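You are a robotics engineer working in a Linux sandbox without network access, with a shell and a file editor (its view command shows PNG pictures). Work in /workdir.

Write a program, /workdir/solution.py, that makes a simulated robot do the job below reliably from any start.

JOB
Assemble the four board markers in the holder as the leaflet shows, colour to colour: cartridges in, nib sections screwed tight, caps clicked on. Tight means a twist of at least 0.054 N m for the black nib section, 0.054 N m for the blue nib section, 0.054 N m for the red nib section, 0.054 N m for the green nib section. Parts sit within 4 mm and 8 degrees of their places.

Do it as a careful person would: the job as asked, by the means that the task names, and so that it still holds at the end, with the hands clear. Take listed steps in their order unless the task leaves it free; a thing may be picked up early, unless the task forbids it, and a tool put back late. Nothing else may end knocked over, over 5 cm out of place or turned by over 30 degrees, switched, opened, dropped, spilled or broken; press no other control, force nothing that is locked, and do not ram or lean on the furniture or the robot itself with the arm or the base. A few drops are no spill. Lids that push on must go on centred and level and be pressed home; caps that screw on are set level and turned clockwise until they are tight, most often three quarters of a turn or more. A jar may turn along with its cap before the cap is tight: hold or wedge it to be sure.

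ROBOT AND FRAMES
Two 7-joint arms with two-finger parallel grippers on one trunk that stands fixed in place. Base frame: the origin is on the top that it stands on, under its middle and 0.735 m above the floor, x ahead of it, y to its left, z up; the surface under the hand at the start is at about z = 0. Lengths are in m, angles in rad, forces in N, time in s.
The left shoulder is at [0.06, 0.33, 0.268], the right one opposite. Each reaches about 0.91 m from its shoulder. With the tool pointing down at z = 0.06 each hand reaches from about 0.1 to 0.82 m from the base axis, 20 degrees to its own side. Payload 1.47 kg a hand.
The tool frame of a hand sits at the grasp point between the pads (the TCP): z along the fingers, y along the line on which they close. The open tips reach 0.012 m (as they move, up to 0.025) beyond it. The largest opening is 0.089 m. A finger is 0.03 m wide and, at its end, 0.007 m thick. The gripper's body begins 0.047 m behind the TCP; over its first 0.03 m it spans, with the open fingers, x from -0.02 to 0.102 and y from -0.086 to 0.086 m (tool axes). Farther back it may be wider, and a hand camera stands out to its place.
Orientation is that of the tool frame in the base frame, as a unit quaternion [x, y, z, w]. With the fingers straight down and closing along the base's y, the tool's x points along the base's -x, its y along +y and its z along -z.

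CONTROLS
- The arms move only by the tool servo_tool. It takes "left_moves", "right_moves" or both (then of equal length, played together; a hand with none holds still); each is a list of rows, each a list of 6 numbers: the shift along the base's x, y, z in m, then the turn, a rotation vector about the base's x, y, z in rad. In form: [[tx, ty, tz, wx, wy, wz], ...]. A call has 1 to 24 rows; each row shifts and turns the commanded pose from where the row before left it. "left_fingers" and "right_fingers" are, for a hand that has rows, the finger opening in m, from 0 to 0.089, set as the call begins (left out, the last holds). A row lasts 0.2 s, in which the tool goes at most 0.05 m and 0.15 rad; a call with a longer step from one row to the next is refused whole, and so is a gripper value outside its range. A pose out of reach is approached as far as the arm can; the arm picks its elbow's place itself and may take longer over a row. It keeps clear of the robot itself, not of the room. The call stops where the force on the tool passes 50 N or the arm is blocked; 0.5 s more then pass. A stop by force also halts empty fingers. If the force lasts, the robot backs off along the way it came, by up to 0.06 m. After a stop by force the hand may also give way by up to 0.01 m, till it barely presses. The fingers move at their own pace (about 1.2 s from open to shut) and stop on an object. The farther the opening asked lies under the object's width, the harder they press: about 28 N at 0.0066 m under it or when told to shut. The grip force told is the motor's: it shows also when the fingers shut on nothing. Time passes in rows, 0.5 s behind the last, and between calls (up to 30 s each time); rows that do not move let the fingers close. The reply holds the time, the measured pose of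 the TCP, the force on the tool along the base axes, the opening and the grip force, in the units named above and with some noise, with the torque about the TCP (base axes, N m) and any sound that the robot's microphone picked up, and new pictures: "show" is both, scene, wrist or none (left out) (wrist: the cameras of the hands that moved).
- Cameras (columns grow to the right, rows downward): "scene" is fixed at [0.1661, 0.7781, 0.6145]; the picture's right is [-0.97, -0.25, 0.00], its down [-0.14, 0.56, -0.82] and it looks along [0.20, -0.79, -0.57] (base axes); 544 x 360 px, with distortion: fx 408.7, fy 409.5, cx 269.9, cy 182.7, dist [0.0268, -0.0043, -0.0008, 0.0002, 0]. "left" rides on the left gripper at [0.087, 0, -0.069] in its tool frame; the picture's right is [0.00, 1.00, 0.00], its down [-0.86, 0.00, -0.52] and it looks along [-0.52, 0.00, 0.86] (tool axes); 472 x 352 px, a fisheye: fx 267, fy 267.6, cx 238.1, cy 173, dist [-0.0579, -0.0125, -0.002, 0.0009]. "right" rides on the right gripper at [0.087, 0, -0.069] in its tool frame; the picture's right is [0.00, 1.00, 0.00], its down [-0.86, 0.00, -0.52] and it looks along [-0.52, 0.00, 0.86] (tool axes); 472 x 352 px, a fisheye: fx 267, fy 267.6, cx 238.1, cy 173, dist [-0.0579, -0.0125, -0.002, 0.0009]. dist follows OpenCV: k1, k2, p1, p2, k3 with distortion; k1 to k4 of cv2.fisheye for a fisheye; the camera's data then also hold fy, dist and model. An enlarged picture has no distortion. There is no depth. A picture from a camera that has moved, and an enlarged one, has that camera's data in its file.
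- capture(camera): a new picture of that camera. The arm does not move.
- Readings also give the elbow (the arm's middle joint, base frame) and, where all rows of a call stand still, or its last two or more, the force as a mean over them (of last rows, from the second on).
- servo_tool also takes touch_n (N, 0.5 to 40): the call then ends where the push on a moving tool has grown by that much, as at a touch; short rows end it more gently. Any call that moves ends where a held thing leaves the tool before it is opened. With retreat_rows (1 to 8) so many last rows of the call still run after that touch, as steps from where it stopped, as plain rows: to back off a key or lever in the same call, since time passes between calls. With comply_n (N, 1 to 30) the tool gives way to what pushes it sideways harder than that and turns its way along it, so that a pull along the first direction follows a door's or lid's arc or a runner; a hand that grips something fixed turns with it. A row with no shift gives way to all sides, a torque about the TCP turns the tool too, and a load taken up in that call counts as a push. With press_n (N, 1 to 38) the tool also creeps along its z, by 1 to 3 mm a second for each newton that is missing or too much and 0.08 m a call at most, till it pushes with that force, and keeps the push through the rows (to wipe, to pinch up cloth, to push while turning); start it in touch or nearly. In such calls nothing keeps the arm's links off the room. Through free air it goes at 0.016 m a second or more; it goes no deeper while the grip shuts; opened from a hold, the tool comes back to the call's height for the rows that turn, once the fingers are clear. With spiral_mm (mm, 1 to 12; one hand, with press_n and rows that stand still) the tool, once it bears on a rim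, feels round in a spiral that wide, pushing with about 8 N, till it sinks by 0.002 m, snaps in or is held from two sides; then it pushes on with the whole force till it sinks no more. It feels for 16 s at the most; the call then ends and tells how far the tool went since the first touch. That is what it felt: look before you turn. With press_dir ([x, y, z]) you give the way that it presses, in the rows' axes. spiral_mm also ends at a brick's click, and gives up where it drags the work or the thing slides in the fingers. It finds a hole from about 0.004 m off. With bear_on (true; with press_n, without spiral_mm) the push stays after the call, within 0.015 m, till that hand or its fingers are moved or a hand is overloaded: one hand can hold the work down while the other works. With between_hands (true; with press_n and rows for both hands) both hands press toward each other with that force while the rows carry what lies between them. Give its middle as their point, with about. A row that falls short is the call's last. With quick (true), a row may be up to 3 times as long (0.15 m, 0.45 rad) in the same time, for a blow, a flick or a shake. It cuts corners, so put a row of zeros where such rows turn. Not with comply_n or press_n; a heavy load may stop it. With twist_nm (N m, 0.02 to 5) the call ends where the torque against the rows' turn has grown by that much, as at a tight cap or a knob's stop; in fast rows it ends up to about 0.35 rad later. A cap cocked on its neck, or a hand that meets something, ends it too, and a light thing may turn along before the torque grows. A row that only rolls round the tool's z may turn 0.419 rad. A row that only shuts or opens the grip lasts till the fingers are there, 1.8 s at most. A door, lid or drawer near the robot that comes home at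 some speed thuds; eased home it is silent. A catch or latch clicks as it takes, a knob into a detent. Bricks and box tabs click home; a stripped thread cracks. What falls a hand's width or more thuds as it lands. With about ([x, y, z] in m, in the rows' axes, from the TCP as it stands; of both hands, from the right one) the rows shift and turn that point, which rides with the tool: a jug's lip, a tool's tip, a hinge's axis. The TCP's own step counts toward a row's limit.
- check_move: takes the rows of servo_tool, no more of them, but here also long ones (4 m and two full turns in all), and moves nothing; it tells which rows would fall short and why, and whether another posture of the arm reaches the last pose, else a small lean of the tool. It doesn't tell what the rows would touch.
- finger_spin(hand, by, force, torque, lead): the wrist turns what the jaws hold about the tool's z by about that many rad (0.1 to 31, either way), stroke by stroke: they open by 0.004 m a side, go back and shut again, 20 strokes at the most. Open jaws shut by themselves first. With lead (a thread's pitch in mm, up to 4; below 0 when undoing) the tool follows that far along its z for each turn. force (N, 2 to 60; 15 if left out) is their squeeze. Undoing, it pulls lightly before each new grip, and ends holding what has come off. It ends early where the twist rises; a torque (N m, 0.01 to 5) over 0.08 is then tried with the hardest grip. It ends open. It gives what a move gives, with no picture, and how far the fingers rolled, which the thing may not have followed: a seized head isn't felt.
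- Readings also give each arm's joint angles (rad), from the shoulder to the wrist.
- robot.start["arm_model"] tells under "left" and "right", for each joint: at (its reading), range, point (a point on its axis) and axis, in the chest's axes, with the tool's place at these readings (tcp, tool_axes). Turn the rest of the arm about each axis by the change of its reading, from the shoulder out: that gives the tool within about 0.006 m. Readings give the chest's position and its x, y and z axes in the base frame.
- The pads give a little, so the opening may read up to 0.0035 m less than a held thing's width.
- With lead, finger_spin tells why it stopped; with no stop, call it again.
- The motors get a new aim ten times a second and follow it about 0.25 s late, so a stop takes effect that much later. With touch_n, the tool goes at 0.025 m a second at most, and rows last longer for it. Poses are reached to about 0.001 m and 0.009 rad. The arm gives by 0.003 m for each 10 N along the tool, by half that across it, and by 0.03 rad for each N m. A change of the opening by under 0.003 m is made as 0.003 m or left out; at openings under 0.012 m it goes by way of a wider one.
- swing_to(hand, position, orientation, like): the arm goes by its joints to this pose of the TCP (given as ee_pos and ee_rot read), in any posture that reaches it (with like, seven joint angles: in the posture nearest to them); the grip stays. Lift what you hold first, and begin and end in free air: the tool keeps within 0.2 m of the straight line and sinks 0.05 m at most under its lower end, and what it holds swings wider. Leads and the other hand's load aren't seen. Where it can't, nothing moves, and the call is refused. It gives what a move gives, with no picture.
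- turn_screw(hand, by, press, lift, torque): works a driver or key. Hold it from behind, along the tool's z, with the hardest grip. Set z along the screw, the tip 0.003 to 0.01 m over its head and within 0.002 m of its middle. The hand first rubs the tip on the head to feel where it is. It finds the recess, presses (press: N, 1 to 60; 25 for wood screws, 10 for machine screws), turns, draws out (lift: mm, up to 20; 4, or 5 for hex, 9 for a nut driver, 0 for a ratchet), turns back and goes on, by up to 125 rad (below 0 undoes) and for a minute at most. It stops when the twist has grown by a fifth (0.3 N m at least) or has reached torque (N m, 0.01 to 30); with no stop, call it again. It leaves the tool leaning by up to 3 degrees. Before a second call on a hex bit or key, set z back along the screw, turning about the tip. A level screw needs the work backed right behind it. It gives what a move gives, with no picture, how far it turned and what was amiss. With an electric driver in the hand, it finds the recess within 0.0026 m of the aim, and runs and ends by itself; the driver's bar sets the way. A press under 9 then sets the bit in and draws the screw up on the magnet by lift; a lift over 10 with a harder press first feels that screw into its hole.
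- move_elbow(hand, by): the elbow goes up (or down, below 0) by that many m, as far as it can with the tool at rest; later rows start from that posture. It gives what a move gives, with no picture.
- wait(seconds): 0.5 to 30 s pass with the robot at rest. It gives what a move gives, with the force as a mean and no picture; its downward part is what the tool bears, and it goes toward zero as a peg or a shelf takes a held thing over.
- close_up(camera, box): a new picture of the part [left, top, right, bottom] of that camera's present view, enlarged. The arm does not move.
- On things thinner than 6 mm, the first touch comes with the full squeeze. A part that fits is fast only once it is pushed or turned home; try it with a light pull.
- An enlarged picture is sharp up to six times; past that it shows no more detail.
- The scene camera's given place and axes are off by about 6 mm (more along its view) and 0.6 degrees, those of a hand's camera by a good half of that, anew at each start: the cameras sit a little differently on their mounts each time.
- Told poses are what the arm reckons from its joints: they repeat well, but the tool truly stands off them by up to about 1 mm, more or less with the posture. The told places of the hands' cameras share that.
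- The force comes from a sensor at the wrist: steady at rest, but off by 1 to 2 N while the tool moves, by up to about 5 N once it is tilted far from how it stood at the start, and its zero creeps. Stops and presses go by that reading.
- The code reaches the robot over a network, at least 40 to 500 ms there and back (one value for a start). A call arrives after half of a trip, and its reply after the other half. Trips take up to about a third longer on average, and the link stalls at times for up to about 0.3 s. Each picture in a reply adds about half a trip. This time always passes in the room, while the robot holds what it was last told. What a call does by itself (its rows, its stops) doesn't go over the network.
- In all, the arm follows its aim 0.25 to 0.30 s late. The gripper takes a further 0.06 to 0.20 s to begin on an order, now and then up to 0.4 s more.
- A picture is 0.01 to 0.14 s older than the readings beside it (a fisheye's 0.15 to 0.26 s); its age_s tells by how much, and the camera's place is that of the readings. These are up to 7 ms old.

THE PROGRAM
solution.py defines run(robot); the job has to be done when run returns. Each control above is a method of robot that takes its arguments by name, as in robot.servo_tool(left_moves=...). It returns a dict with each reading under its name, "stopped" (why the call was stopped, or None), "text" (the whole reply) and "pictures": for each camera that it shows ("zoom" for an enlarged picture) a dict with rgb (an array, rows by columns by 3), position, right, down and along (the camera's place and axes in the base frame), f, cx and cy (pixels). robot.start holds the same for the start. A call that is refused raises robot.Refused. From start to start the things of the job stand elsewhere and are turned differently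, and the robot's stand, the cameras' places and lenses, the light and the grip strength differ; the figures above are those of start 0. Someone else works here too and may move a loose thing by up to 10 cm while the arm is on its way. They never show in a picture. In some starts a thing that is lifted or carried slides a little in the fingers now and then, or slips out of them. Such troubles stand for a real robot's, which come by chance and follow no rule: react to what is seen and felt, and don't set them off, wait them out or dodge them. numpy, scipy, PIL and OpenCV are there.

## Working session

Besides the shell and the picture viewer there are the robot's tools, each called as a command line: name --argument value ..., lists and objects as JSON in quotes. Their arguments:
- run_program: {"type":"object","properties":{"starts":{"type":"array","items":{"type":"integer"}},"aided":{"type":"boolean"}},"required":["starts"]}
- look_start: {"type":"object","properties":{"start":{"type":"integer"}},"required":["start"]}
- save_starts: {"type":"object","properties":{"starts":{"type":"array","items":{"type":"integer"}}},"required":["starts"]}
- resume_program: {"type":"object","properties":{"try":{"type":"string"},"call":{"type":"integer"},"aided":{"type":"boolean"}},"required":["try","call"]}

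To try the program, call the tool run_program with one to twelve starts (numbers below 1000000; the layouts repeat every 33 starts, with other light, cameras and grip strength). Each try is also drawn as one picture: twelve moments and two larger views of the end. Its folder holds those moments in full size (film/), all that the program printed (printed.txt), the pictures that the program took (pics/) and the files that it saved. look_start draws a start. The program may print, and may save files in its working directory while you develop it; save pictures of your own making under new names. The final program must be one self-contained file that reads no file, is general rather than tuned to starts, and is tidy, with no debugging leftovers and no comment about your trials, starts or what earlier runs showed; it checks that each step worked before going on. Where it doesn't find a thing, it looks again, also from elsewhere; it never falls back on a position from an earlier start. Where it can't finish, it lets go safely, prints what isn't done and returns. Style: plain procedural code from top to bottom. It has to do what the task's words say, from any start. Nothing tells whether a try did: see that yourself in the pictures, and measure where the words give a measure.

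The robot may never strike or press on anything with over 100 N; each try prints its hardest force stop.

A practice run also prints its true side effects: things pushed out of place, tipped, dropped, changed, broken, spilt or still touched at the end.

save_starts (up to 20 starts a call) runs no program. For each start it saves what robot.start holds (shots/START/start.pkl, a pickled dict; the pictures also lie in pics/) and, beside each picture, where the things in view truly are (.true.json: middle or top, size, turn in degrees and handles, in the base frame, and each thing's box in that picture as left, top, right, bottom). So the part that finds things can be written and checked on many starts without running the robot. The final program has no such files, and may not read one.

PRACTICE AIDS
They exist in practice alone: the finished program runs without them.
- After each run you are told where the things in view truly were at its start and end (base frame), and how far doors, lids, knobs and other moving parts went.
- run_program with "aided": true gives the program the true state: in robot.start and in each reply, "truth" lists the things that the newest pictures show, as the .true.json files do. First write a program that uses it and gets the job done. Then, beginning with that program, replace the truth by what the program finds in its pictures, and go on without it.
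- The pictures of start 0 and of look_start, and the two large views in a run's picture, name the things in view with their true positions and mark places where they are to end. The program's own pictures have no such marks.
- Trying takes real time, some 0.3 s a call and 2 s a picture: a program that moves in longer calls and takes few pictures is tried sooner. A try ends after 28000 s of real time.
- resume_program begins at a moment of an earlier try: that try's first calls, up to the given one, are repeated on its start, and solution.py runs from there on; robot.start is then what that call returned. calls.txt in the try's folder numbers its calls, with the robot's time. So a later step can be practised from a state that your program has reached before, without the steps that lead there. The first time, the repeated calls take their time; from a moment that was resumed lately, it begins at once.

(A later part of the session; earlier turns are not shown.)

```bash
cd /workdir && cat src/70_handle.py src/80_top.py src/90_job.py
```

```text
# ---------------------------------------------------------------- taking and putting
def feel_to(hand, p, R, force=5, step=0.005):
    """Goes straight to a pose unless something is touched on the way, and tells how far off it ended."""
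    servo_to(hand, p, R, step=step, touch_n=force)
    return np.linalg.norm(tool_pose(hand)[0] - p)


def still_held(hand):
    """Whether the hand has its load; a lost one is struck from what is held."""
    load = world['held'][hand]
    if load and abs(reading(hand, 'grip_width') - load['width']) > 0.004:
        world['held'][hand] = None
    return bool(world['held'][hand])


def let_go(hand, opening):
    set_fingers(hand, opening)
    world['held'][hand] = None
    rise_clear(hand)


def see_again(hand, part):
    """A loose part's exact place as the hand sees it from just above, or None if it isn't there."""
    views = [close_up(hand, part['base'] + part['axis'] * SHAPES[part['kind']]['spot'] * 1.5, 0.05)]
    for shift, turn in ((0.003, 0.1), (0.001, 0.03)):
        part = fit_part(part, views, np.eye(3), (shift, shift, 0, 0, 0, turn))
    return part if part['match'] > FAIR_MATCH else None


def come_down(stance):
    """Brings the open fingers down to a loose part.

    Tells that they are 'there', that the part is 'gone' from its place, or that the hand is 'blocked'.
    """
    hand, load, p, R = (stance[key] for key in ('hand', 'load', 'p', 'R'))
    name, hover = (load['kind'], load['colour']), upward(R) * 0.05
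    set_fingers(hand, stance['opening'])
    if not go_to(hand, stance['above']):
        return 'blocked'
    if feel_to(hand, p + hover, R) < 0.005:
        before, part = world['parts'][name], see_again(hand, world['parts'][name])
        if not part or np.linalg.norm(middle_of(part) - middle_of(before)) > 0.005:
            return 'gone'
        world['parts'][name] = part
        R = turn_about(2, np.arcsin(np.cross(before['axis'], part['axis'])[2])) @ R
        p = part['base'] - R @ load['base']
        if (settle_at(hand, p + hover, R) and feel_to(hand, p + hover / 2, R, 3) < 0.003
                and settle_at(hand, p + hover / 2, R) and feel_to(hand, p, R, 3, 0.003) < 0.0025):
            return 'there'
    world['barred'][hand].append(stance['above'])
    return 'blocked'


def take(stance):
    """Takes a part up into free air. Tells that it is 'held', or why not."""
    hand, load = stance['hand'], stance['load']
    name, outcome = (load['kind'], load['colour']), come_down(stance)
    if outcome != 'there':
        return outcome
    set_fingers(hand, 0)
    p, R = tool_pose(hand)
    base = (world['parts'][name]['base'] - p) @ R
    world['held'][hand] = dict(load, base=np.array([base[0], load['base'][1], base[2]]))
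    if still_held(hand):
        servo(hand, upward(R) * 0.025, step=0.008)
        rise_clear(hand)
    if not still_held(hand):
        set_fingers(hand, stance['opening'])
        return 'gone'
    del world['parts'][name]
    return 'held'


def drag(stance):
    """Slides a lying part along under the finger tips, as long as it goes with ease."""
    hand, steps = stance['hand'], int(np.ceil(np.linalg.norm(stance['shift']) / 0.008))
    if come_down(stance) == 'there' and servo(hand, -UP * 0.008, step=0.001, touch_n=1.5):
        free = reading(hand, 'ft_force')
        for _ in range(steps):
            servo(hand, stance['shift'] / steps, step=0.002, press_n=max(free[2], 0) + 2, press_dir=[0, 0, -1])
            if np.linalg.norm((reading(hand, 'ft_force') - free)[:2]) > 6:
                break
        servo(hand, upward(stance['R']) * 0.01, step=0.003)


def fit_in_hand(load, views):
    """The load's pose in the tool frame: as it was taken, unless the views clearly show that it has slid or swung."""
    lens = world['lens'][views[0]['hand']]
    views = [dict(view, eye=lens['eye'], axes=lens['axes']) for view in views]
    pivot = (np.array([0, 0, fingertip(load['width']) - 0.012]) - load['base']) @ load['axis']
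    fit = load
    for spread in ((0.0003, 0.0005, 0.003, 0.04, 0.004, 0), (0.0003, 0.0003, 0.001, 0.015, 0.004, 0)):
        fit = fit_part(fit, views, frame(load['axis'], [0, 1, 0]), spread, pivot)
    moved = np.linalg.norm(fit['base'] - load['base']) > 0.002 or angle_between(fit['axis'], load['axis']) > 0.12
    gain = fit['match'] - part_match(load, views, load['base'][None], load['axis'][None])[0]
    return fit if moved and gain > 0.2 and not seen_end_on(load) else load


def seen_end_on(load):
    return not is_long(load['kind']) and angle_between(CAMERA_PLACE - load['base'], load['axis']) < 0.95


def fit_target(name, view, by_holder):
    """A part's seat by the view of the holder or of what the part goes onto, or None if that isn't where it was."""
    kind, colour = name
    seat = seat_pose(name)['base']
    if by_holder:
        holder = fit_holder(world['holder'], [view], (0.002, 0.002, 1e-6, 0.01))
        top, match = holder['top'] + holder['axes'][:, 0] * holder['holes'][colour], holder['match']
    else:
        below = world['parts']['nib' if kind == 'cap' else 'barrel', colour]
        sight = frame(middle_of(below) - view['eye'], view['R'][:, 1])
        below = fit_part(below, [view], sight, (0.002, 0.002, 0, 0, 0, 0.01))
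        top, match = below['base'] + below['axis'] * length_of(below['kind']), below['match']
    return np.r_[top[:2], seat[2]] if match > 0.33 and np.linalg.norm((top - seat)[:2]) < 0.003 else None


def aim(hand, name):
    """Comes down over a part's seat. Tells whether it got there, and the seat as it is seen from there, or None."""
    kind, load, (p, R) = name[0], world['held'][hand], tool_pose(hand)
    views = [close_up(hand, middle_of(in_base_frame(load, p, R)), 0.012 + 0.6 * length_of(kind))]
    entry = seat_pose(name)['base'] + UP * SHAPES[kind]['entry']
    hover = entry + UP * 0.3 * length_of(kind) - R @ fit_in_hand(load, views)['base']
    if feel_to(hand, hover, R, 3) > 0.005 or not still_held(hand):
        return False, None
    views.append(close_up(hand, entry, 0.07))
    world['held'][hand] = fit_in_hand(load, views)
    if seen_end_on(load):
        return True, fit_target(name, close_up(hand, np.r_[entry[:2], world['holder']['top'][2]], 0.1), True)
    return True, fit_target(name, views[1], kind == 'barrel')


def lower_in(hand, seat):
    """Lowers the load upright to its seat, feeling for the opening if it meets a rim; tells whether it is caught there."""
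    load, R = world['held'][hand], tool_pose(hand)[1]
    R = turn_between(R @ load['axis'], UP) @ R
    entry, p = SHAPES[load['kind']]['entry'], seat - R @ load['base']
    if angle_between(R[:, 2], tool_pose(hand)[1][:, 2]) > 0.15 or not settle_at(hand, p + UP * (entry + 0.008), R):
        return False
    world['heard'] = ''
    for _ in range(3):
        touched = servo(hand, -UP * (tool_pose(hand)[0][2] - p[2] + 0.009), step=0.002, touch_n=2)
        height = tool_pose(hand)[0][2] - p[2]
        if not (touched and still_held(hand)) or height > entry + 0.006:
            return False
        if height < 0.004 or 'snap' in world['heard']:
            return True
        servo(hand, rows=4, press_n=4, spiral_mm=4, press_dir=[0, 0, -1])
        off = tool_pose(hand)[0] - p
        if off[2] < 0.004 or off[2] > height - 0.002:
            break
    return off[2] < entry / 2 + 0.002 and np.linalg.norm(off[:2]) < 0.007 and still_held(hand)


def set_in(hand):
    """Sets the held part in its place in the holder and lets go of it; tells whether it did."""
    name, looked = (world['held'][hand]['kind'], world['held'][hand]['colour']), False
    for _ in range(4):
        stance = still_held(hand) and best_stance(hand, world['held'][hand], seat_pose(name))
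        if not stance:
            return False
        if go_to(hand, stance['above']) and still_held(hand):
            there, seat = aim(hand, name)
            if there and (looked or seat is not None) and lower_in(hand, seat_pose(name)['base'] if seat is None else seat):
                let_go(hand, stance['opening'])
                note_seated(name)
                return True
            if looked:
                world['barred'][hand].append(stance['above'])
            rise_clear(hand)
            looked = still_held(hand) and look_for_holder()
    return False


def lay_down(hand, goals):
    """Lays the held part down in the first of the poses that the hand can reach, and lets go of it there."""
    for goal in goals:
        stance = still_held(hand) and best_stance(hand, world['held'][hand], dict(goal, base=goal['base'] + UP * 0.003))
        if stance and go_to(hand, stance['above']) and still_held(hand):
            if feel_to(hand, stance['p'] + UP * 0.008, stance['R']) < 0.005:
                feel_to(hand, stance['p'] - UP * 0.008, stance['R'], 2, 0.002)
                let_go(hand, stance['opening'])
                return
            rise_clear(hand)


def good_places(take):
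    """Open places where a part, taken so, can be laid down such that it can then be set in with ease."""
    name, found = (take['load']['kind'], take['load']['colour']), []
    for goal in open_places(name):
        if len(found) < 2 and best_stance(take['hand'], take['load'], goal):
            plan = plan_move(ways_to_take(goal, True), seat_pose(name))
            if plan and plan['cost'] < EASY:
                found.append(goal)
    return found


def plan_take(name):
    """The stance for taking a part and, if it lies too badly to be set in straight away, the places to lay it first."""
    part = world['parts'][name]
    direct = plan_move(ways_to_take(part, True), seat_pose(name))
    if not direct or direct['cost'] > EASY:
        for stance in ways_to_take(part, False)[:3]:
            goals = good_places(stance) if not direct or stance['cost'] < direct['cost'] - 7 else []
            if goals:
                return stance, goals
    return direct, []


def bring_in(name):
    """Takes a part to its place in the holder; tells whether it is there."""
    world['barred'] = {hand: [] for hand in HANDS}
    misses = 0
    for _ in range(10):
        place, (stance, goals) = middle_of(world['parts'][name]), plan_take(name)
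        dragging = (misses > 1 or not stance) and plan_drag(world['parts'][name])
        if dragging:
            stance, misses = dragging, 0
            drag(stance)
        elif not stance:
            if not any(world['barred'].values()):
                return False
            world['barred'] = {hand: [] for hand in HANDS}
            continue
        elif take(stance) == 'held':
            if not goals and set_in(stance['hand']):
                return True
            lay_down(stance['hand'], goals + open_places(name))
            if still_held(stance['hand']):
                return False
            place, misses = tool_pose(stance['hand'])[0], 0
        else:
            misses += 1
        rise_clear(stance['hand'])
        if not look_for(name, place):
            return False
    return False
# ---------------------------------------------------------------- working on a marker from above
TWIST = 0.09


def stance_on_top(part, opening):
    """The best stance with the fingers straight down over a seated part, with the rolls that are free there."""
    load = dict(part, base=UP * (fingertip(opening) + NIB_SHOULDER), axis=-UP)
    options = []
    for hand, azimuth in itertools.product(HANDS, np.arange(8) * np.pi / 4):
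        R = frame(-UP, heading(azimuth))
        stance = with_posture(hand, dict(load=load, p=part['base'] - R @ load['base'], R=R, opening=opening, cost=0))
        if stance:
            low = slide(hand, stance['above'][None], stance['p'] - forward(hand, stance['above'])['p'][0])[0][-1, 0]
            rolls = np.linspace(-4, 4, 81)
            q = low + np.outer(rolls * np.sign(forward(hand, low)['axes'][0, 6, 2]), np.eye(7)[6])
            solids = room_solids() + robot_solids(hand)
            free = (np.abs(q[:, 6]) < 2.1) & (arm_gap(hand, q, gripper_balls(opening), solids) > 0.015)
            if free[40]:
                stretch = rolls[ndimage.label(free)[0] == ndimage.label(free)[0][40]]
                options.append(dict(stance, rolls=(stretch[0], stretch[-1]),
                                    cost=stance['cost'] - 0.5 * np.ptp(stretch) + 0.2 * abs(stretch.mean())))
    return cheapest(options)


def roll_to(stance, roll, p, **options):
    """Takes the tool to a place, and rolls it the direct way to an angle that is counted from the stance."""
    here, R = tool_pose(stance['hand'])
    now = np.arctan2(*(R @ stance['R'].T)[[1, 0], 0])
    now += 2 * np.pi * np.round((np.mean(stance['rolls']) - now) / (2 * np.pi))
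    servo(stance['hand'], p - here, UP * (roll - now), turn_step=0.14 if np.linalg.norm(p - here) > 0.003 else 0.4, **options)
    return settle_at(stance['hand'], p, turn_about(2, roll) @ stance['R'])


def look_down_on(stance, part):
    """A seated part's pose as the hand sees it from above in two rolls, or None if it isn't there."""
    hover, middle = stance['p'] + UP * 0.055, np.mean(stance['rolls'])
    if feel_to(stance['hand'], hover, tool_pose(stance['hand'])[1]) > 0.005:
        return None
    views = []
    for roll in np.clip([middle - 1.1, middle + 1.1], *stance['rolls']):
        roll_to(stance, roll, hover)
        views.append(close_up(stance['hand'], middle_of(part), 0.04))
    for shift, turn in ((0.002, 0.03), (0.0007, 0.015)):
        part = fit_part(part, views, np.eye(3), (shift, shift, shift, turn, turn, 0))
    return part if part['match'] > FAIR_MATCH else None


def come_over(name, opening):
    """Brings a hand over a seated part; returns its stance and the part's exact pose, or None if it isn't there."""
    for attempt in range(2):
        stance = stance_on_top(world['parts'][name], opening)
        if stance:
            set_fingers(stance['hand'], opening)
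            part = go_to(stance['hand'], stance['above']) and look_down_on(stance, world['parts'][name])
            if part:
                return stance, part
            rise_clear(stance['hand'])
        if attempt == 0:
            look_for_holder()
    return None


def bear_down(hand, p, force):
    """Builds up or eases off a push on what is under the tool, and keeps the tool over the place meanwhile."""
    start = reading(hand, 'ft_force')[2]
    for push in np.linspace(start, force, int(abs(force - start) / 9) + 2)[1:].tolist() + [force]:
        servo(hand, (p - tool_pose(hand)[0]) * [1, 1, 0], rows=4, press_n=max(push, 1))


def stroke(stance, p, angle, force, **options):
    """Grips the nib section and turns it, clockwise for an angle above zero, while pressing it down.

    The push keeps the barrel from turning along. Tells whether the turn was stopped.
    """
    hand, middle = stance['hand'], np.mean(stance['rolls'])
    roll_to(stance, middle + angle / 2, p)
    set_fingers(hand, 0.008)
    bear_down(hand, p, force)
    stopped = servo(hand, turn=-UP * angle, press_n=force, **options)
    bear_down(hand, p, 1)
    set_fingers(hand, stance['opening'])
    return stopped


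def screw_tight(name):
    """Screws a seated nib section down until the twist is reached. Tells 'done', 'failed' or that it is 'gone'."""
    found = come_over(name, 0.028)
    if not found:
        return 'gone'
    stance, nib = found
    hand, sweep = stance['hand'], np.ptp(stance['rolls'])
    tight = seat_pose(name)['base'][2] - SHAPES['nib']['home']
    for _ in range(3):
        top = nib['base'] + nib['axis'] * NIB_SHOULDER + UP * (fingertip(0) + 0.002)
        depth = max(nib['base'][2] - tight, 0)
        settle_at(hand, top + UP * 0.035, tool_pose(hand)[1])
        if feel_to(hand, top, tool_pose(hand)[1], 3) > 0.003:
            break
        gained = 0
        while gained < depth + 0.001:
            stroke(stance, top - UP * min(gained, depth), sweep, 14 if gained else 6, turn_step=0.25)
            gained += 0.93 * THREAD_PITCH * sweep / (2 * np.pi)
        stops = 0
        for _ in range(5):
            if stops < 2:
                stops += bool(stroke(stance, top - UP * depth, min(sweep, 1.5), 32, turn_step=0.07, twist_nm=TWIST))
        nib = look_down_on(stance, world['parts'][name])
        if not nib:
            break
        if stops == 2 and nib['base'][2] < tight + 0.002:
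            rise_clear(hand)
            note_seated(name, SHAPES['nib']['home'])
            return 'done'
    rise_clear(hand)
    return 'failed'


def click_on(name):
    """Presses a seated cap home with the shut fingers. Tells 'done', 'failed' or that it is 'gone'."""
    found = come_over(name, 0.028)
    if not found:
        return 'gone'
    stance, cap = found
    hand, R = stance['hand'], tool_pose(stance['hand'])[1]
    top = cap['base'] + cap['axis'] * length_of('cap') + UP * fingertip(0)
    set_fingers(hand, 0)
    if settle_at(hand, top + UP * 0.008, R):
        feel_to(hand, top - UP * 0.004, R, 2, 0.002)
        bear_down(hand, top, 18)
        if 'snap' not in world['heard']:
            bear_down(hand, top, 30)
        bear_down(hand, top, 1)
    servo(hand, UP * 0.02)
    set_fingers(hand, stance['opening'])
    cap = look_down_on(stance, cap)
    rise_clear(hand)
    home = seat_pose(name)['base'][2] - SHAPES['cap']['home']
    if cap and cap['base'][2] < home + (0.003 if 'snap' in world['heard'] else 0.001):
        note_seated(name, SHAPES['cap']['home'])
        return 'done'
    return 'failed' if cap else 'gone'


def check_standing(name):
    """Looks whether a barrel or a cartridge has sunk into its place. Tells 'done' or that it is 'gone'."""
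    note_seated(name, SHAPES[name[0]]['home'])
    part = world['parts'][name]
    top = part['base'] + UP * length_of(name[0])
    hand = min(HANDS, key=lambda hand: np.linalg.norm(tool_pose(hand)[0] - top))
    views = [close_up(hand, top - UP * 0.02, 0.05)]
    for attempt in range(2):
        matches = [fit_part(part, [view], np.eye(3), (0.0015, 0.0015, 0, 0, 0, 0))['match'] for view in views]
        if max(matches, default=0) > (0.7 if name[0] == 'cartridge' else 0.4):
            return 'done'
        if attempt == 0 and look_for_holder():
            part = world['parts'][name]
            views = look_round(part['base'] + UP * (length_of(name[0]) - 0.02), 0.3, 0.05)
    return 'gone'
# ---------------------------------------------------------------- the job
def fit_in(name):
    """Brings one part in and, if it is a nib section or a cap, fastens it; tells whether that worked."""
    finish = {'nib': screw_tight, 'cap': click_on}.get(name[0], check_standing)
    for _ in range(3):
        if 'sunk' not in world['parts'][name] and not bring_in(name):
            return False
        outcome = finish(name)
        if outcome == 'done':
            return True
        if outcome == 'gone' and not look_for(name, world['parts'][name]['base']):
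            return False
    return False


def assemble(steps):
    """Does the steps in their order, and strikes off each one that is done."""
    for hand in HANDS:
        servo(hand, UP * max(0.001, 0.34 - tool_pose(hand)[0][2]), step=0.04)
    if calibrate('right') and calibrate('left') and take_stock():
        while steps and fit_in(steps[0]):
            steps.pop(0)


def withdraw(hand):
    """Puts down what the hand may still hold, and takes it out of the way."""
    load = world['held'][hand]
    places = open_places((load['kind'], load['colour'])) if load else []
    lay_down(hand, places)
    if still_held(hand):
        if places:
            servo(hand, (middle_of(places[0]) - tool_pose(hand)[0]) * [1, 1, 0], touch_n=5)
        servo(hand, -UP * tool_pose(hand)[0][2], step=0.005, touch_n=3)
        let_go(hand, load['width'] + 0.01)
    rise_clear(hand)
    park(hand)


def run(robot):
    world.update(robot=robot, reading=robot.start, heard='', parts={}, held=dict.fromkeys(HANDS),
                 barred={hand: [] for hand in HANDS}, chance=np.random.default_rng(0))
    world['lens'] = {hand: read_lens(hand) for hand in HANDS}
    steps = list(itertools.product(KINDS, COLOURS))
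    try:
        assemble(steps)
    except robot.Refused as refusal:
        print('The robot refused a call:', refusal)
    for hand in HANDS:
        withdraw(hand)
    if steps:
        print('Not done:', ', '.join(f'{colour} {kind}' for kind, colour in steps))
    else:
        print('All four markers are assembled.')
```

```bash
cd /workdir && cat dev/lib.py dev/trace.py dev/resume.sh dev/build.sh dev/ed.py tmp/h1.py
```

```text
import glob,pickle,json,time,sys,os
for _f in sorted(glob.glob('/workdir/src/*.py')): exec(compile(open(_f).read(),_f,'exec'))
np.set_printoptions(precision=4,suppress=True,linewidth=180)
exec(open('/workdir/dev/sheet.py').read())
def datasets(new=False):
    out={}
    for f in sorted(glob.glob('/workdir/runs/028_start*/data.pkl')+glob.glob('/workdir/runs/03[01]_start*/data.pkl')):
        if new and '/031' not in f: continue
        out[int(f.split('start')[1].split('/')[0])]=f
    return dict(sorted(out.items()))
world['chance']=np.random.default_rng(0); world['barred']={h:[] for h in HANDS}
def load(s,cal=True):
    d=pickle.load(open(datasets()[s],'rb'))
    allv=d['views']+[v for vs in d.get('near',{}).values() for v in vs]
    for v in allv+d['fingers']:
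        v['told']=(v['eye'],v['axes']); v['eye']=v['p']+v['R']@CAMERA_PLACE; v['axes']=v['R']@CAMERA_AXES; v['masked']=False
    d['off']={}
    for h in HANDS:
        d['off'][h],d['q'+h]=camera_offset([add_layers(v) for v in d['fingers'] if v['hand']==h])
    for v in allv:
        v['eye']=v['eye']+v['R']@d['off'][v['hand']]*cal; v['masked']=True; add_layers(v)
    d['all']=allv
    return d
TN={'barrel':'barrel','cartridge':'ink cartridge','nib':'nib section','cap':'marker cap'}
NAMES=[(k,c) for k in KINDS for c in COLOURS]
def tname(n): return n[1]+' '+TN[n[0]]
def draw(v,part,half=.035,size=150):
    m=part['base']+part['axis']*SHAPES[part['kind']]['spot']; u=pixels_of(v,m); k=size/2/(half*v['f']/((m-v['eye'])@v['axes'])[2])
    M=np.array([[k,0,size/2-k*u[0]],[0,k,size/2-k*u[1]]]); im=cv2.warpAffine(v['rgb'],M,(size,size),flags=cv2.INTER_CUBIC)
    im=((im/255.)**.75*255).astype('uint8')
    P,W=part_edges(sum(SHAPES[part['kind']]['edges'].values(),[]),v['eye'],part['base'][None],part['axis'][None])
    for a in pixels_of(v,P[0])@M[:,:2].T+M[:,2]: cv2.circle(im,tuple(a.round().astype(int).tolist()),1 if size>200 else 0,(255,255,0),-1)
    cv2.circle(im,tuple((pixels_of(v,part['base'])@M[:,:2].T+M[:,2]).round().astype(int).tolist()),2,(255,0,255),-1)
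    return im

def calibrated(s):
    d=load(s); h=find_holder(d['views'])
    for hand in HANDS:
        vs=[v for v in showing(d['all'],h['top']) if v['hand']==hand]
        if len(vs)>2:
            T=camera_turn(h,vs); d['turn']=Rotation.from_matrix(T).as_rotvec()
            for v in d['all']:
                if v['hand']==hand:
                    W=v['R']@T@v['R'].T; v['eye']=v['p']+W@(v['eye']-v['p']); v['axes']=W@v['axes']
    d['holder']=fit_holder(h,showing(d['all'],h['top']),(.001,.001,.001,.005))
    return d
def cached(s):
    d=pickle.load(open(f'/tmp/cal{s}.pkl','rb')); d['all']=d['views']+[v for vs in d['near'].values() for v in vs]
    for v in d['all']: add_layers(v)
    return d
import re
def restore(run,call):
    """world as it was at the last saved state up to that call, with the joints at that call"""
    S=pickle.load(open(f'/workdir/runs/{run}/states.pkl','rb')); n=max(k for k in S if k<=call); world.update(pickle.loads(S[n])); world['reading']={}
    for l in open(f'/workdir/runs/{run}/log.txt'):
        w=l.split()
        if int(w[0])<=call:
            world['reading'][w[3]+'_joint angles']=eval(re.search(r' q(\[[^]]*\])',l)[1]); world['reading'][w[3]+'_grip_width']=float(re.search(r' w([\d.]+)',l)[1])
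    return n
def say(P):
    l=P['load']; return f"{P['hand'][0]}{np.degrees(np.arctan2(l['axis'][0],-l['axis'][2])):.0f}{'E' if l['axis'][1] else ''}/{(P['opening']-l['width'])*1e3:.0f}{'R' if abs(P['R'][2,1])>.15 else ''}:{l['cost']:.1f}:{P['cost']:.1f}"
# ---- development tracing (not part of the final program)
import pickle, time, traceback, base64, zlib
np.set_printoptions(precision=4, suppress=True, linewidth=200)
_T = dict(n=0, truth={}, t=0, depth=0, tiles=[], log=[], t0=time.time(), last=None)
_TN = {'barrel': 'barrel', 'cartridge': 'ink cartridge', 'nib': 'nib section', 'cap': 'marker cap'}
def _say(*a):
    with open('trace.txt', 'a') as f: print(f"{_T['n']}" + ' ' * min(_T['depth'], 2), *a, file=f)
def _mm(v): return '(' + ' '.join(f'{x*1e3:.1f}' for x in v) + ')'
class _Proxy:
    def __init__(s, r): s.r = r; s.start = r.start; s.Refused = r.Refused
    def __getattr__(s, k):
        def f(**a):
            try: r = getattr(s.r, k)(**a)
            except s.Refused as e:
                _T['n'] += 1; _say('REFUSED', k, a.get('hand'), np.round(a.get('like', []), 2).tolist(), str(e)[:200]); raise
            _T['n'] += 1; _T['t'] = r.get('t', _T['t'])
            if k == 'close_up': _T['truth'] = {t['name']: t for t in r.get('truth', [])}
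            ex = [l for l in r['text'].split('\n') if l and not l.startswith(('left_', 'right_', 'chest', 't:', 'left joints', 'right joints', 'stopped in row'))] if k != 'close_up' else []
            h = a.get('hand') or ('left' if 'left_moves' in a else 'right')
            if k != 'close_up':
                rows = a.get(h + '_moves')
                _T['log'].append(f"{_T['n']} {_T['t']:.1f} {k} {h} " + (f"{len(rows)}x{_mm(np.sum(rows, 0)[:3])}{np.sum(rows, 0)[3:].round(2)} " if rows else '')
                    + str({x: y for x, y in a.items() if 'moves' not in x and x not in ('hand', 'position', 'orientation', 'like')})
                    + f" -> {_mm(r[h + '_ee_pos'])} F{r[h + '_ft_force']} T{r[h + '_wrist_torque'][2]} w{r[h + '_grip_width']} q{np.round(r[h + '_joint angles'], 2).tolist()} {r['stopped'] or ''} {ex or ''}")
            if r.get('stopped') and 'touch_n' not in a and 'twist_nm' not in a and 'spiral_mm' not in a or ex or 'spiral_mm' in a: _say('  !', k[:5], (r['stopped'] or '').replace('stopped in row 4 (left hand): ', '')[:(14 if 'spiral_mm' in a else 110)], ' | '.join(ex).replace('the left tool went since the first touch:', 'went')[:200])
            return r
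        return f
def _err(part):
    t = _T['truth'].get(part['colour'] + ' ' + _TN[part['kind']])
    return f"err{_mm(middle_of(part) - t['centre'])} tilt{t['tilt']}" if t else ''
def _tile(view, parts, label):
    im = ((view['rgb'] / 255.) ** .75 * 255).astype('uint8').copy()
    for part in parts:
        sh = SHAPES[part['kind']]
        P, _ = part_edges(sum(sh.get('held' if 'width' in part else 'seated' if 'sunk' in part else 'edges', sh['edges']).values(), []), view['eye'], part['base'][None], part['axis'][None])
        for a in pixels_of(view, P[0]): cv2.circle(im, tuple(np.clip(a, -999, 999).round().astype(int).tolist()), 1, (255, 255, 0), -1)
    im = cv2.resize(im, (320, 320), interpolation=cv2.INTER_AREA); cv2.putText(im, f"{_T['n']} {label}", (3, 14), 0, .45, (255, 0, 255), 1)
    _T['tiles'].append(im)
def _wrap(name, before=None, after=None):
    f = globals()[name]
    def g(*a, **k):
        if before: before(*a, **k)
        _T['depth'] += 1
        try: r = f(*a, **k)
        finally: _T['depth'] -= 1
        if after: after(r, *a, **k)
        return r
    globals()[name] = g
def _state():
    return {k: v for k, v in world.items() if k not in ('robot', 'reading')}
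def _check(*a):
    _T.setdefault('states', {})[_T['n']] = pickle.dumps(_state())
def _st(P):
    l = P['load']; return f"{P['hand']} b{np.degrees(np.arctan2(l['axis'][0], -l['axis'][2])):.0f}{'E' if l['axis'][1] else ''} open+{(P['opening'] - l['width']) * 1e3:.0f} roll{P['R'][2, 1]:.1f} grip{l['cost']:.1f} cost{P['cost']:.1f}"
_fp = fit_part
def fit_part(*a, **k):
    _T['last'] = _fp(*a, **k); _T['views'] = a[1]; return _T['last']
def _keep(tag): _T.setdefault('kept', []).append((_T['n'], tag, _T['last'], [{k: v for k, v in w.items() if k not in COLOURS + ('light', 'pale', 'r', 'g', 'b')} for w in _T['views']], _T['truth']))
_wrap('calibrate', after=lambda r, h: _say('calibrate', h, r, _mm(world['lens'][h]['eye'] - CAMERA_PLACE)))
_wrap('take_stock', after=lambda r: _say('stock', r, 'holder', world.get('holder', {}).get('match'), 'missing', [n for n in itertools.product(KINDS, COLOURS) if n not in world['parts']], [round(float(p['match']), 2) for p in world['parts'].values()]))
_wrap('confirm', after=lambda r, p: (_say('confirm', p['colour'], p['kind'], r, f"{p['match']:.2f}->{_T['last']['match']:.2f}", _mm(middle_of(_T['last'])), _err(_T['last'])), r or _tile(_T['views'][0], [_T['last']], 'rejected')))
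_wrap('fit_in', before=lambda n: (_check(), _say('==', *n)), after=lambda r, n: r or _say('FAILED', *n))
_wrap('take', before=lambda s: _say('take', _st(s)), after=lambda r, s: r == 'held' or _say('TAKE', r))
_wrap('see_again', after=lambda r, h, p: (_say('see', f"{_T['last']['match']:.2f}", 'moved', _mm(middle_of(_T['last']) - middle_of(p)), _err(_T['last'])), _tile(_T['views'][0], [_T['last']], 'see'), _keep('see')))
def _rel(p):
    a, b = (_T['truth'].get(p['colour'] + n) for n in (' nib section', ' barrel'))
    if p['kind'] != 'nib' or not (a and b): return ''
    rel = a['yaw'] - b['yaw']; return f"rel {(_T.setdefault('rel' + p['colour'], rel) - rel + 180) % 360 - 180:.0f}"
def _fih(r, l, v):
    p, R = v[-1]['p'], v[-1]['R']; fit = _T['last']; _T['hand'] = in_base_frame(r, p, R)
    if len(v) < 2: return
    _T['last'] = l; _T['views'] = v; _keep('hand')
    t = _T['truth'].get(l['colour'] + ' ' + _TN[l['kind']])
    _say('in hand', f"{fit['match']:.2f}/{part_match(l, [dict(w, **{k: world['lens'][w['hand']][k] for k in ('eye', 'axes')}) for w in v], l['base'][None], l['axis'][None])[0]:.2f}", 'FIT' if r is not l else 'nom', _mm(fit['base'] - l['base']), f"turn {np.cross(l['axis'], fit['axis'])[1]:.3f}", t and 'true-nom(tool)' + _mm((t['centre'] - middle_of(in_base_frame(l, p, R))) @ R) + f" tilt{t['tilt']}")
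_wrap('fit_in_hand', after=_fih)
_wrap('fit_target', after=lambda r, n, v, bh: (_say('target', f"holder {_T['hm']:.2f}" if bh else f"{_T['last']['match']:.2f} " + _err(_T['last']), None if r is None else _mm(r - seat_pose(n)['base'])), _tile(v, [_T['hand'], _T['last']], 'aim'), _keep('target')))
_wrap('lower_in', after=lambda r, h, s: _say('lower_in' if r else 'LOWER_IN FAILED', _mm(in_base_frame(world['held'][h], *tool_pose(h))['base'] - s) if world['held'][h] else 'lost'))
_wrap('look_down_on', after=lambda r, s, p: (_say('top', f"{_T['last']['match']:.2f}", _mm(_T['last']['base'] - seat_pose((p['kind'], p['colour']))['base']), _T['last']['axis'][:2].round(3), _err(_T['last']), 'rolls', np.round(s['rolls'], 1), s['hand'], _rel(p)), _tile(_T['views'][0], [_T['last']], 'top'), _keep('top')))
_wrap('fit_holder', after=lambda r, *a: _T.update(hm=r['match']))
_wrap('drag', before=lambda s: _say('DRAG', _st(s), _mm(s['shift'])))
_wrap('come_down', after=lambda r, s: r == 'there' or _say('COME_DOWN', r))
_fh = find_holder
def find_holder(views):
    r = _fh(views)
    if 'holder' in world: _T['last'] = r; _T['views'] = views[:6]; len(views) < 7 and _keep('holder'); _say('find_holder', r and round(r['match'], 2))
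    return r
_wrap('look_for', before=lambda n, p: _say('LOOK_FOR', *n), after=lambda r, n, p: r or _say('NOT FOUND'))
_wrap('look_for_holder', before=lambda: _say('LOOK_FOR_HOLDER', _mm(world['holder']['top'])), after=lambda r: _say('holder', r, _mm(world['holder']['top'])))
_wrap('lay_down', before=lambda h, g: _say('LAY_DOWN'))
_wrap('travel', after=lambda r, *a: r or _say('TRAVEL FAILED'))
_wrap('check_standing', after=lambda r, n: _say('stands' if r == 'done' else 'STANDS NOT', f"{_T['last']['match']:.2f}", _err(_T['last'])))
_wrap('screw_tight', before=_check, after=lambda r, n: _say('screw', r))
_wrap('click_on', before=_check, after=lambda r, n: _say('click', r))
_wrap('stroke', after=lambda r, s, p, a, f, **k: f > 20 and _say('stroke', f, 'stopped' if r else 'free'))
def _dump():
    open('log.txt', 'w').write('\n'.join(_T['log']) + '\n')
    pickle.dump(_T.get('states'), open('states.pkl', 'wb'))
    if KEEP: pickle.dump(_T.get('kept'), open('kept.pkl', 'wb'))
    t = _T['tiles']
    for i in range(0, len(t), 20):
        s = t[i:i + 20]; s = s + [s[0] * 0] * (-len(s) % 5)
        cv2.imwrite(f'sheet{i // 20}.jpg', np.vstack([np.hstack(s[j:j + 5]) for j in range(0, len(s), 5)])[:, :, ::-1])
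    _say('real', round(time.time() - _T['t0']), 'sim', _T['t'])
KEEP = True
RESUME = None
_run = run
def run(robot):
    try:
        if RESUME:
            _T['n'] = RESUME[0]; world['barred'] = {h: [] for h in HANDS}; world.update(pickle.loads(zlib.decompress(base64.b64decode(RESUME[1]))), robot=_Proxy(robot), reading=robot.start)
            resumed()
        else: _run(_Proxy(robot))
    except Exception: _say(traceback.format_exc()); print('CRASH')
    _dump()
def resumed():
    for n in itertools.product(KINDS, COLOURS):
        done = world['parts'][n].get('sunk')
        if (done is None or n[0] in ('nib', 'cap') and not done) and not fit_in(n): break
#!/bin/bash
# dev/resume.sh runs/NNN_startS call [extra.py]: builds solution.py to resume from a saved state
cd /workdir; python3 - "$1" "$2" <<'P'
import sys,pickle,zlib,base64
S=pickle.load(open(sys.argv[1]+'/states.pkl','rb')); n=int(sys.argv[2]); assert n in S,list(S)
open('tmp/res.py','w').write(f"RESUME = ({n}, {base64.b64encode(zlib.compress(S[n])).decode()!r})\n")
P
dev/build.sh dev/trace.py tmp/res.py $3
#!/bin/bash
# dev/build.sh [extra files]: src/*.py (+ extras, appended) -> solution.py
cd /workdir; python3 - "$@" <<'P'
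import sys,glob
parts=[open(f).read().strip('\n') for f in sorted(glob.glob('src/*.py'))+sys.argv[1:]]
open('solution.py','w').write('\n\n\n'.join(parts)+'\n')
P
python3 -c "import ast;ast.parse(open('/workdir/solution.py').read())"
def sub(f,a,b,n=1):
    s=open(f).read(); assert s.count(a)>=1,(f,a); open(f,'w').write(s.replace(a,b) if n==0 else s.replace(a,b,n))
def between(f,a,b,new):
    s=open(f).read(); i=s.index(a); j=s.index(b,i) if b else len(s); open(f,'w').write(s[:i]+new+s[j:])
exec(open('/workdir/dev/lib.py').read())
def hand_cases(runs):
    for r in runs:
        K=pickle.load(open(r+'/kept.pkl','rb')); S=pickle.load(open(r+'/states.pkl','rb')); lens=pickle.loads(S[min(S)])['lens']
        for n,tag,fit,views,truth in K:
            if tag=='hand': yield r,n,fit,views,truth,lens
def prep(views,lens):
    vs=[add_layers(dict(v)) for v in views]; L=lens[vs[0]['hand']]
    return [dict(v,eye=L['eye'],axes=L['axes']) for v in vs]
def tile(v,parts,label,size=220,half=.036):
    p=parts[0]; m=middle_of(p); u=pixels_of(v,m); k=size/2/(half*v['f']/((m-v['eye'])@v['axes'])[2])
    M=np.array([[k,0,size/2-k*u[0]],[0,k,size/2-k*u[1]]]); im=cv2.warpAffine(v['rgb'],M,(size,size),flags=cv2.INTER_AREA); im=((im/255.)**.7*255).astype('uint8')
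    for part,col in zip(parts,((255,255,0),(0,255,255))):
        sh=SHAPES[part['kind']]; P,W=part_edges(sum(sh.get('held' if 'width' in part else 'edges',sh['edges']).values(),[]),v['eye'],part['base'][None],part['axis'][None])
        for a in pixels_of(v,P[0])@M[:,:2].T+M[:,2]: cv2.circle(im,tuple(np.clip(a,-99,999).round().astype(int).tolist()),1,col,-1)
    cv2.putText(im,label,(2,12),0,.4,(255,0,255),1); return im
def grid(ims,c):
    ims=ims+[ims[0]*0]*(-len(ims)%c); cv2.imwrite('/workdir/tmp/m.png',np.vstack([np.hstack(ims[i:i+c]) for i in range(0,len(ims),c)])[:,:,::-1])
if __name__=='__main__':
    want=[('038_start6',629),('038_start6',765),('038_start26',1199),('038_start26',1276),('035_start1',1359),('035_start1',957),('035_start0',1321),('035_start19',1327),('035_start4',1229),('035_start3',754),('038_start10',883),('038_start2',1013)]
    ims=[]
    for run,call in want:
        for r,n,fit,views,truth,lens in hand_cases(['runs/'+run]):
            if n==call: ims+=[tile(v,[fit],f'{run[4:]} {n}') for v in prep(views,lens)]
    grid(ims,6)
```

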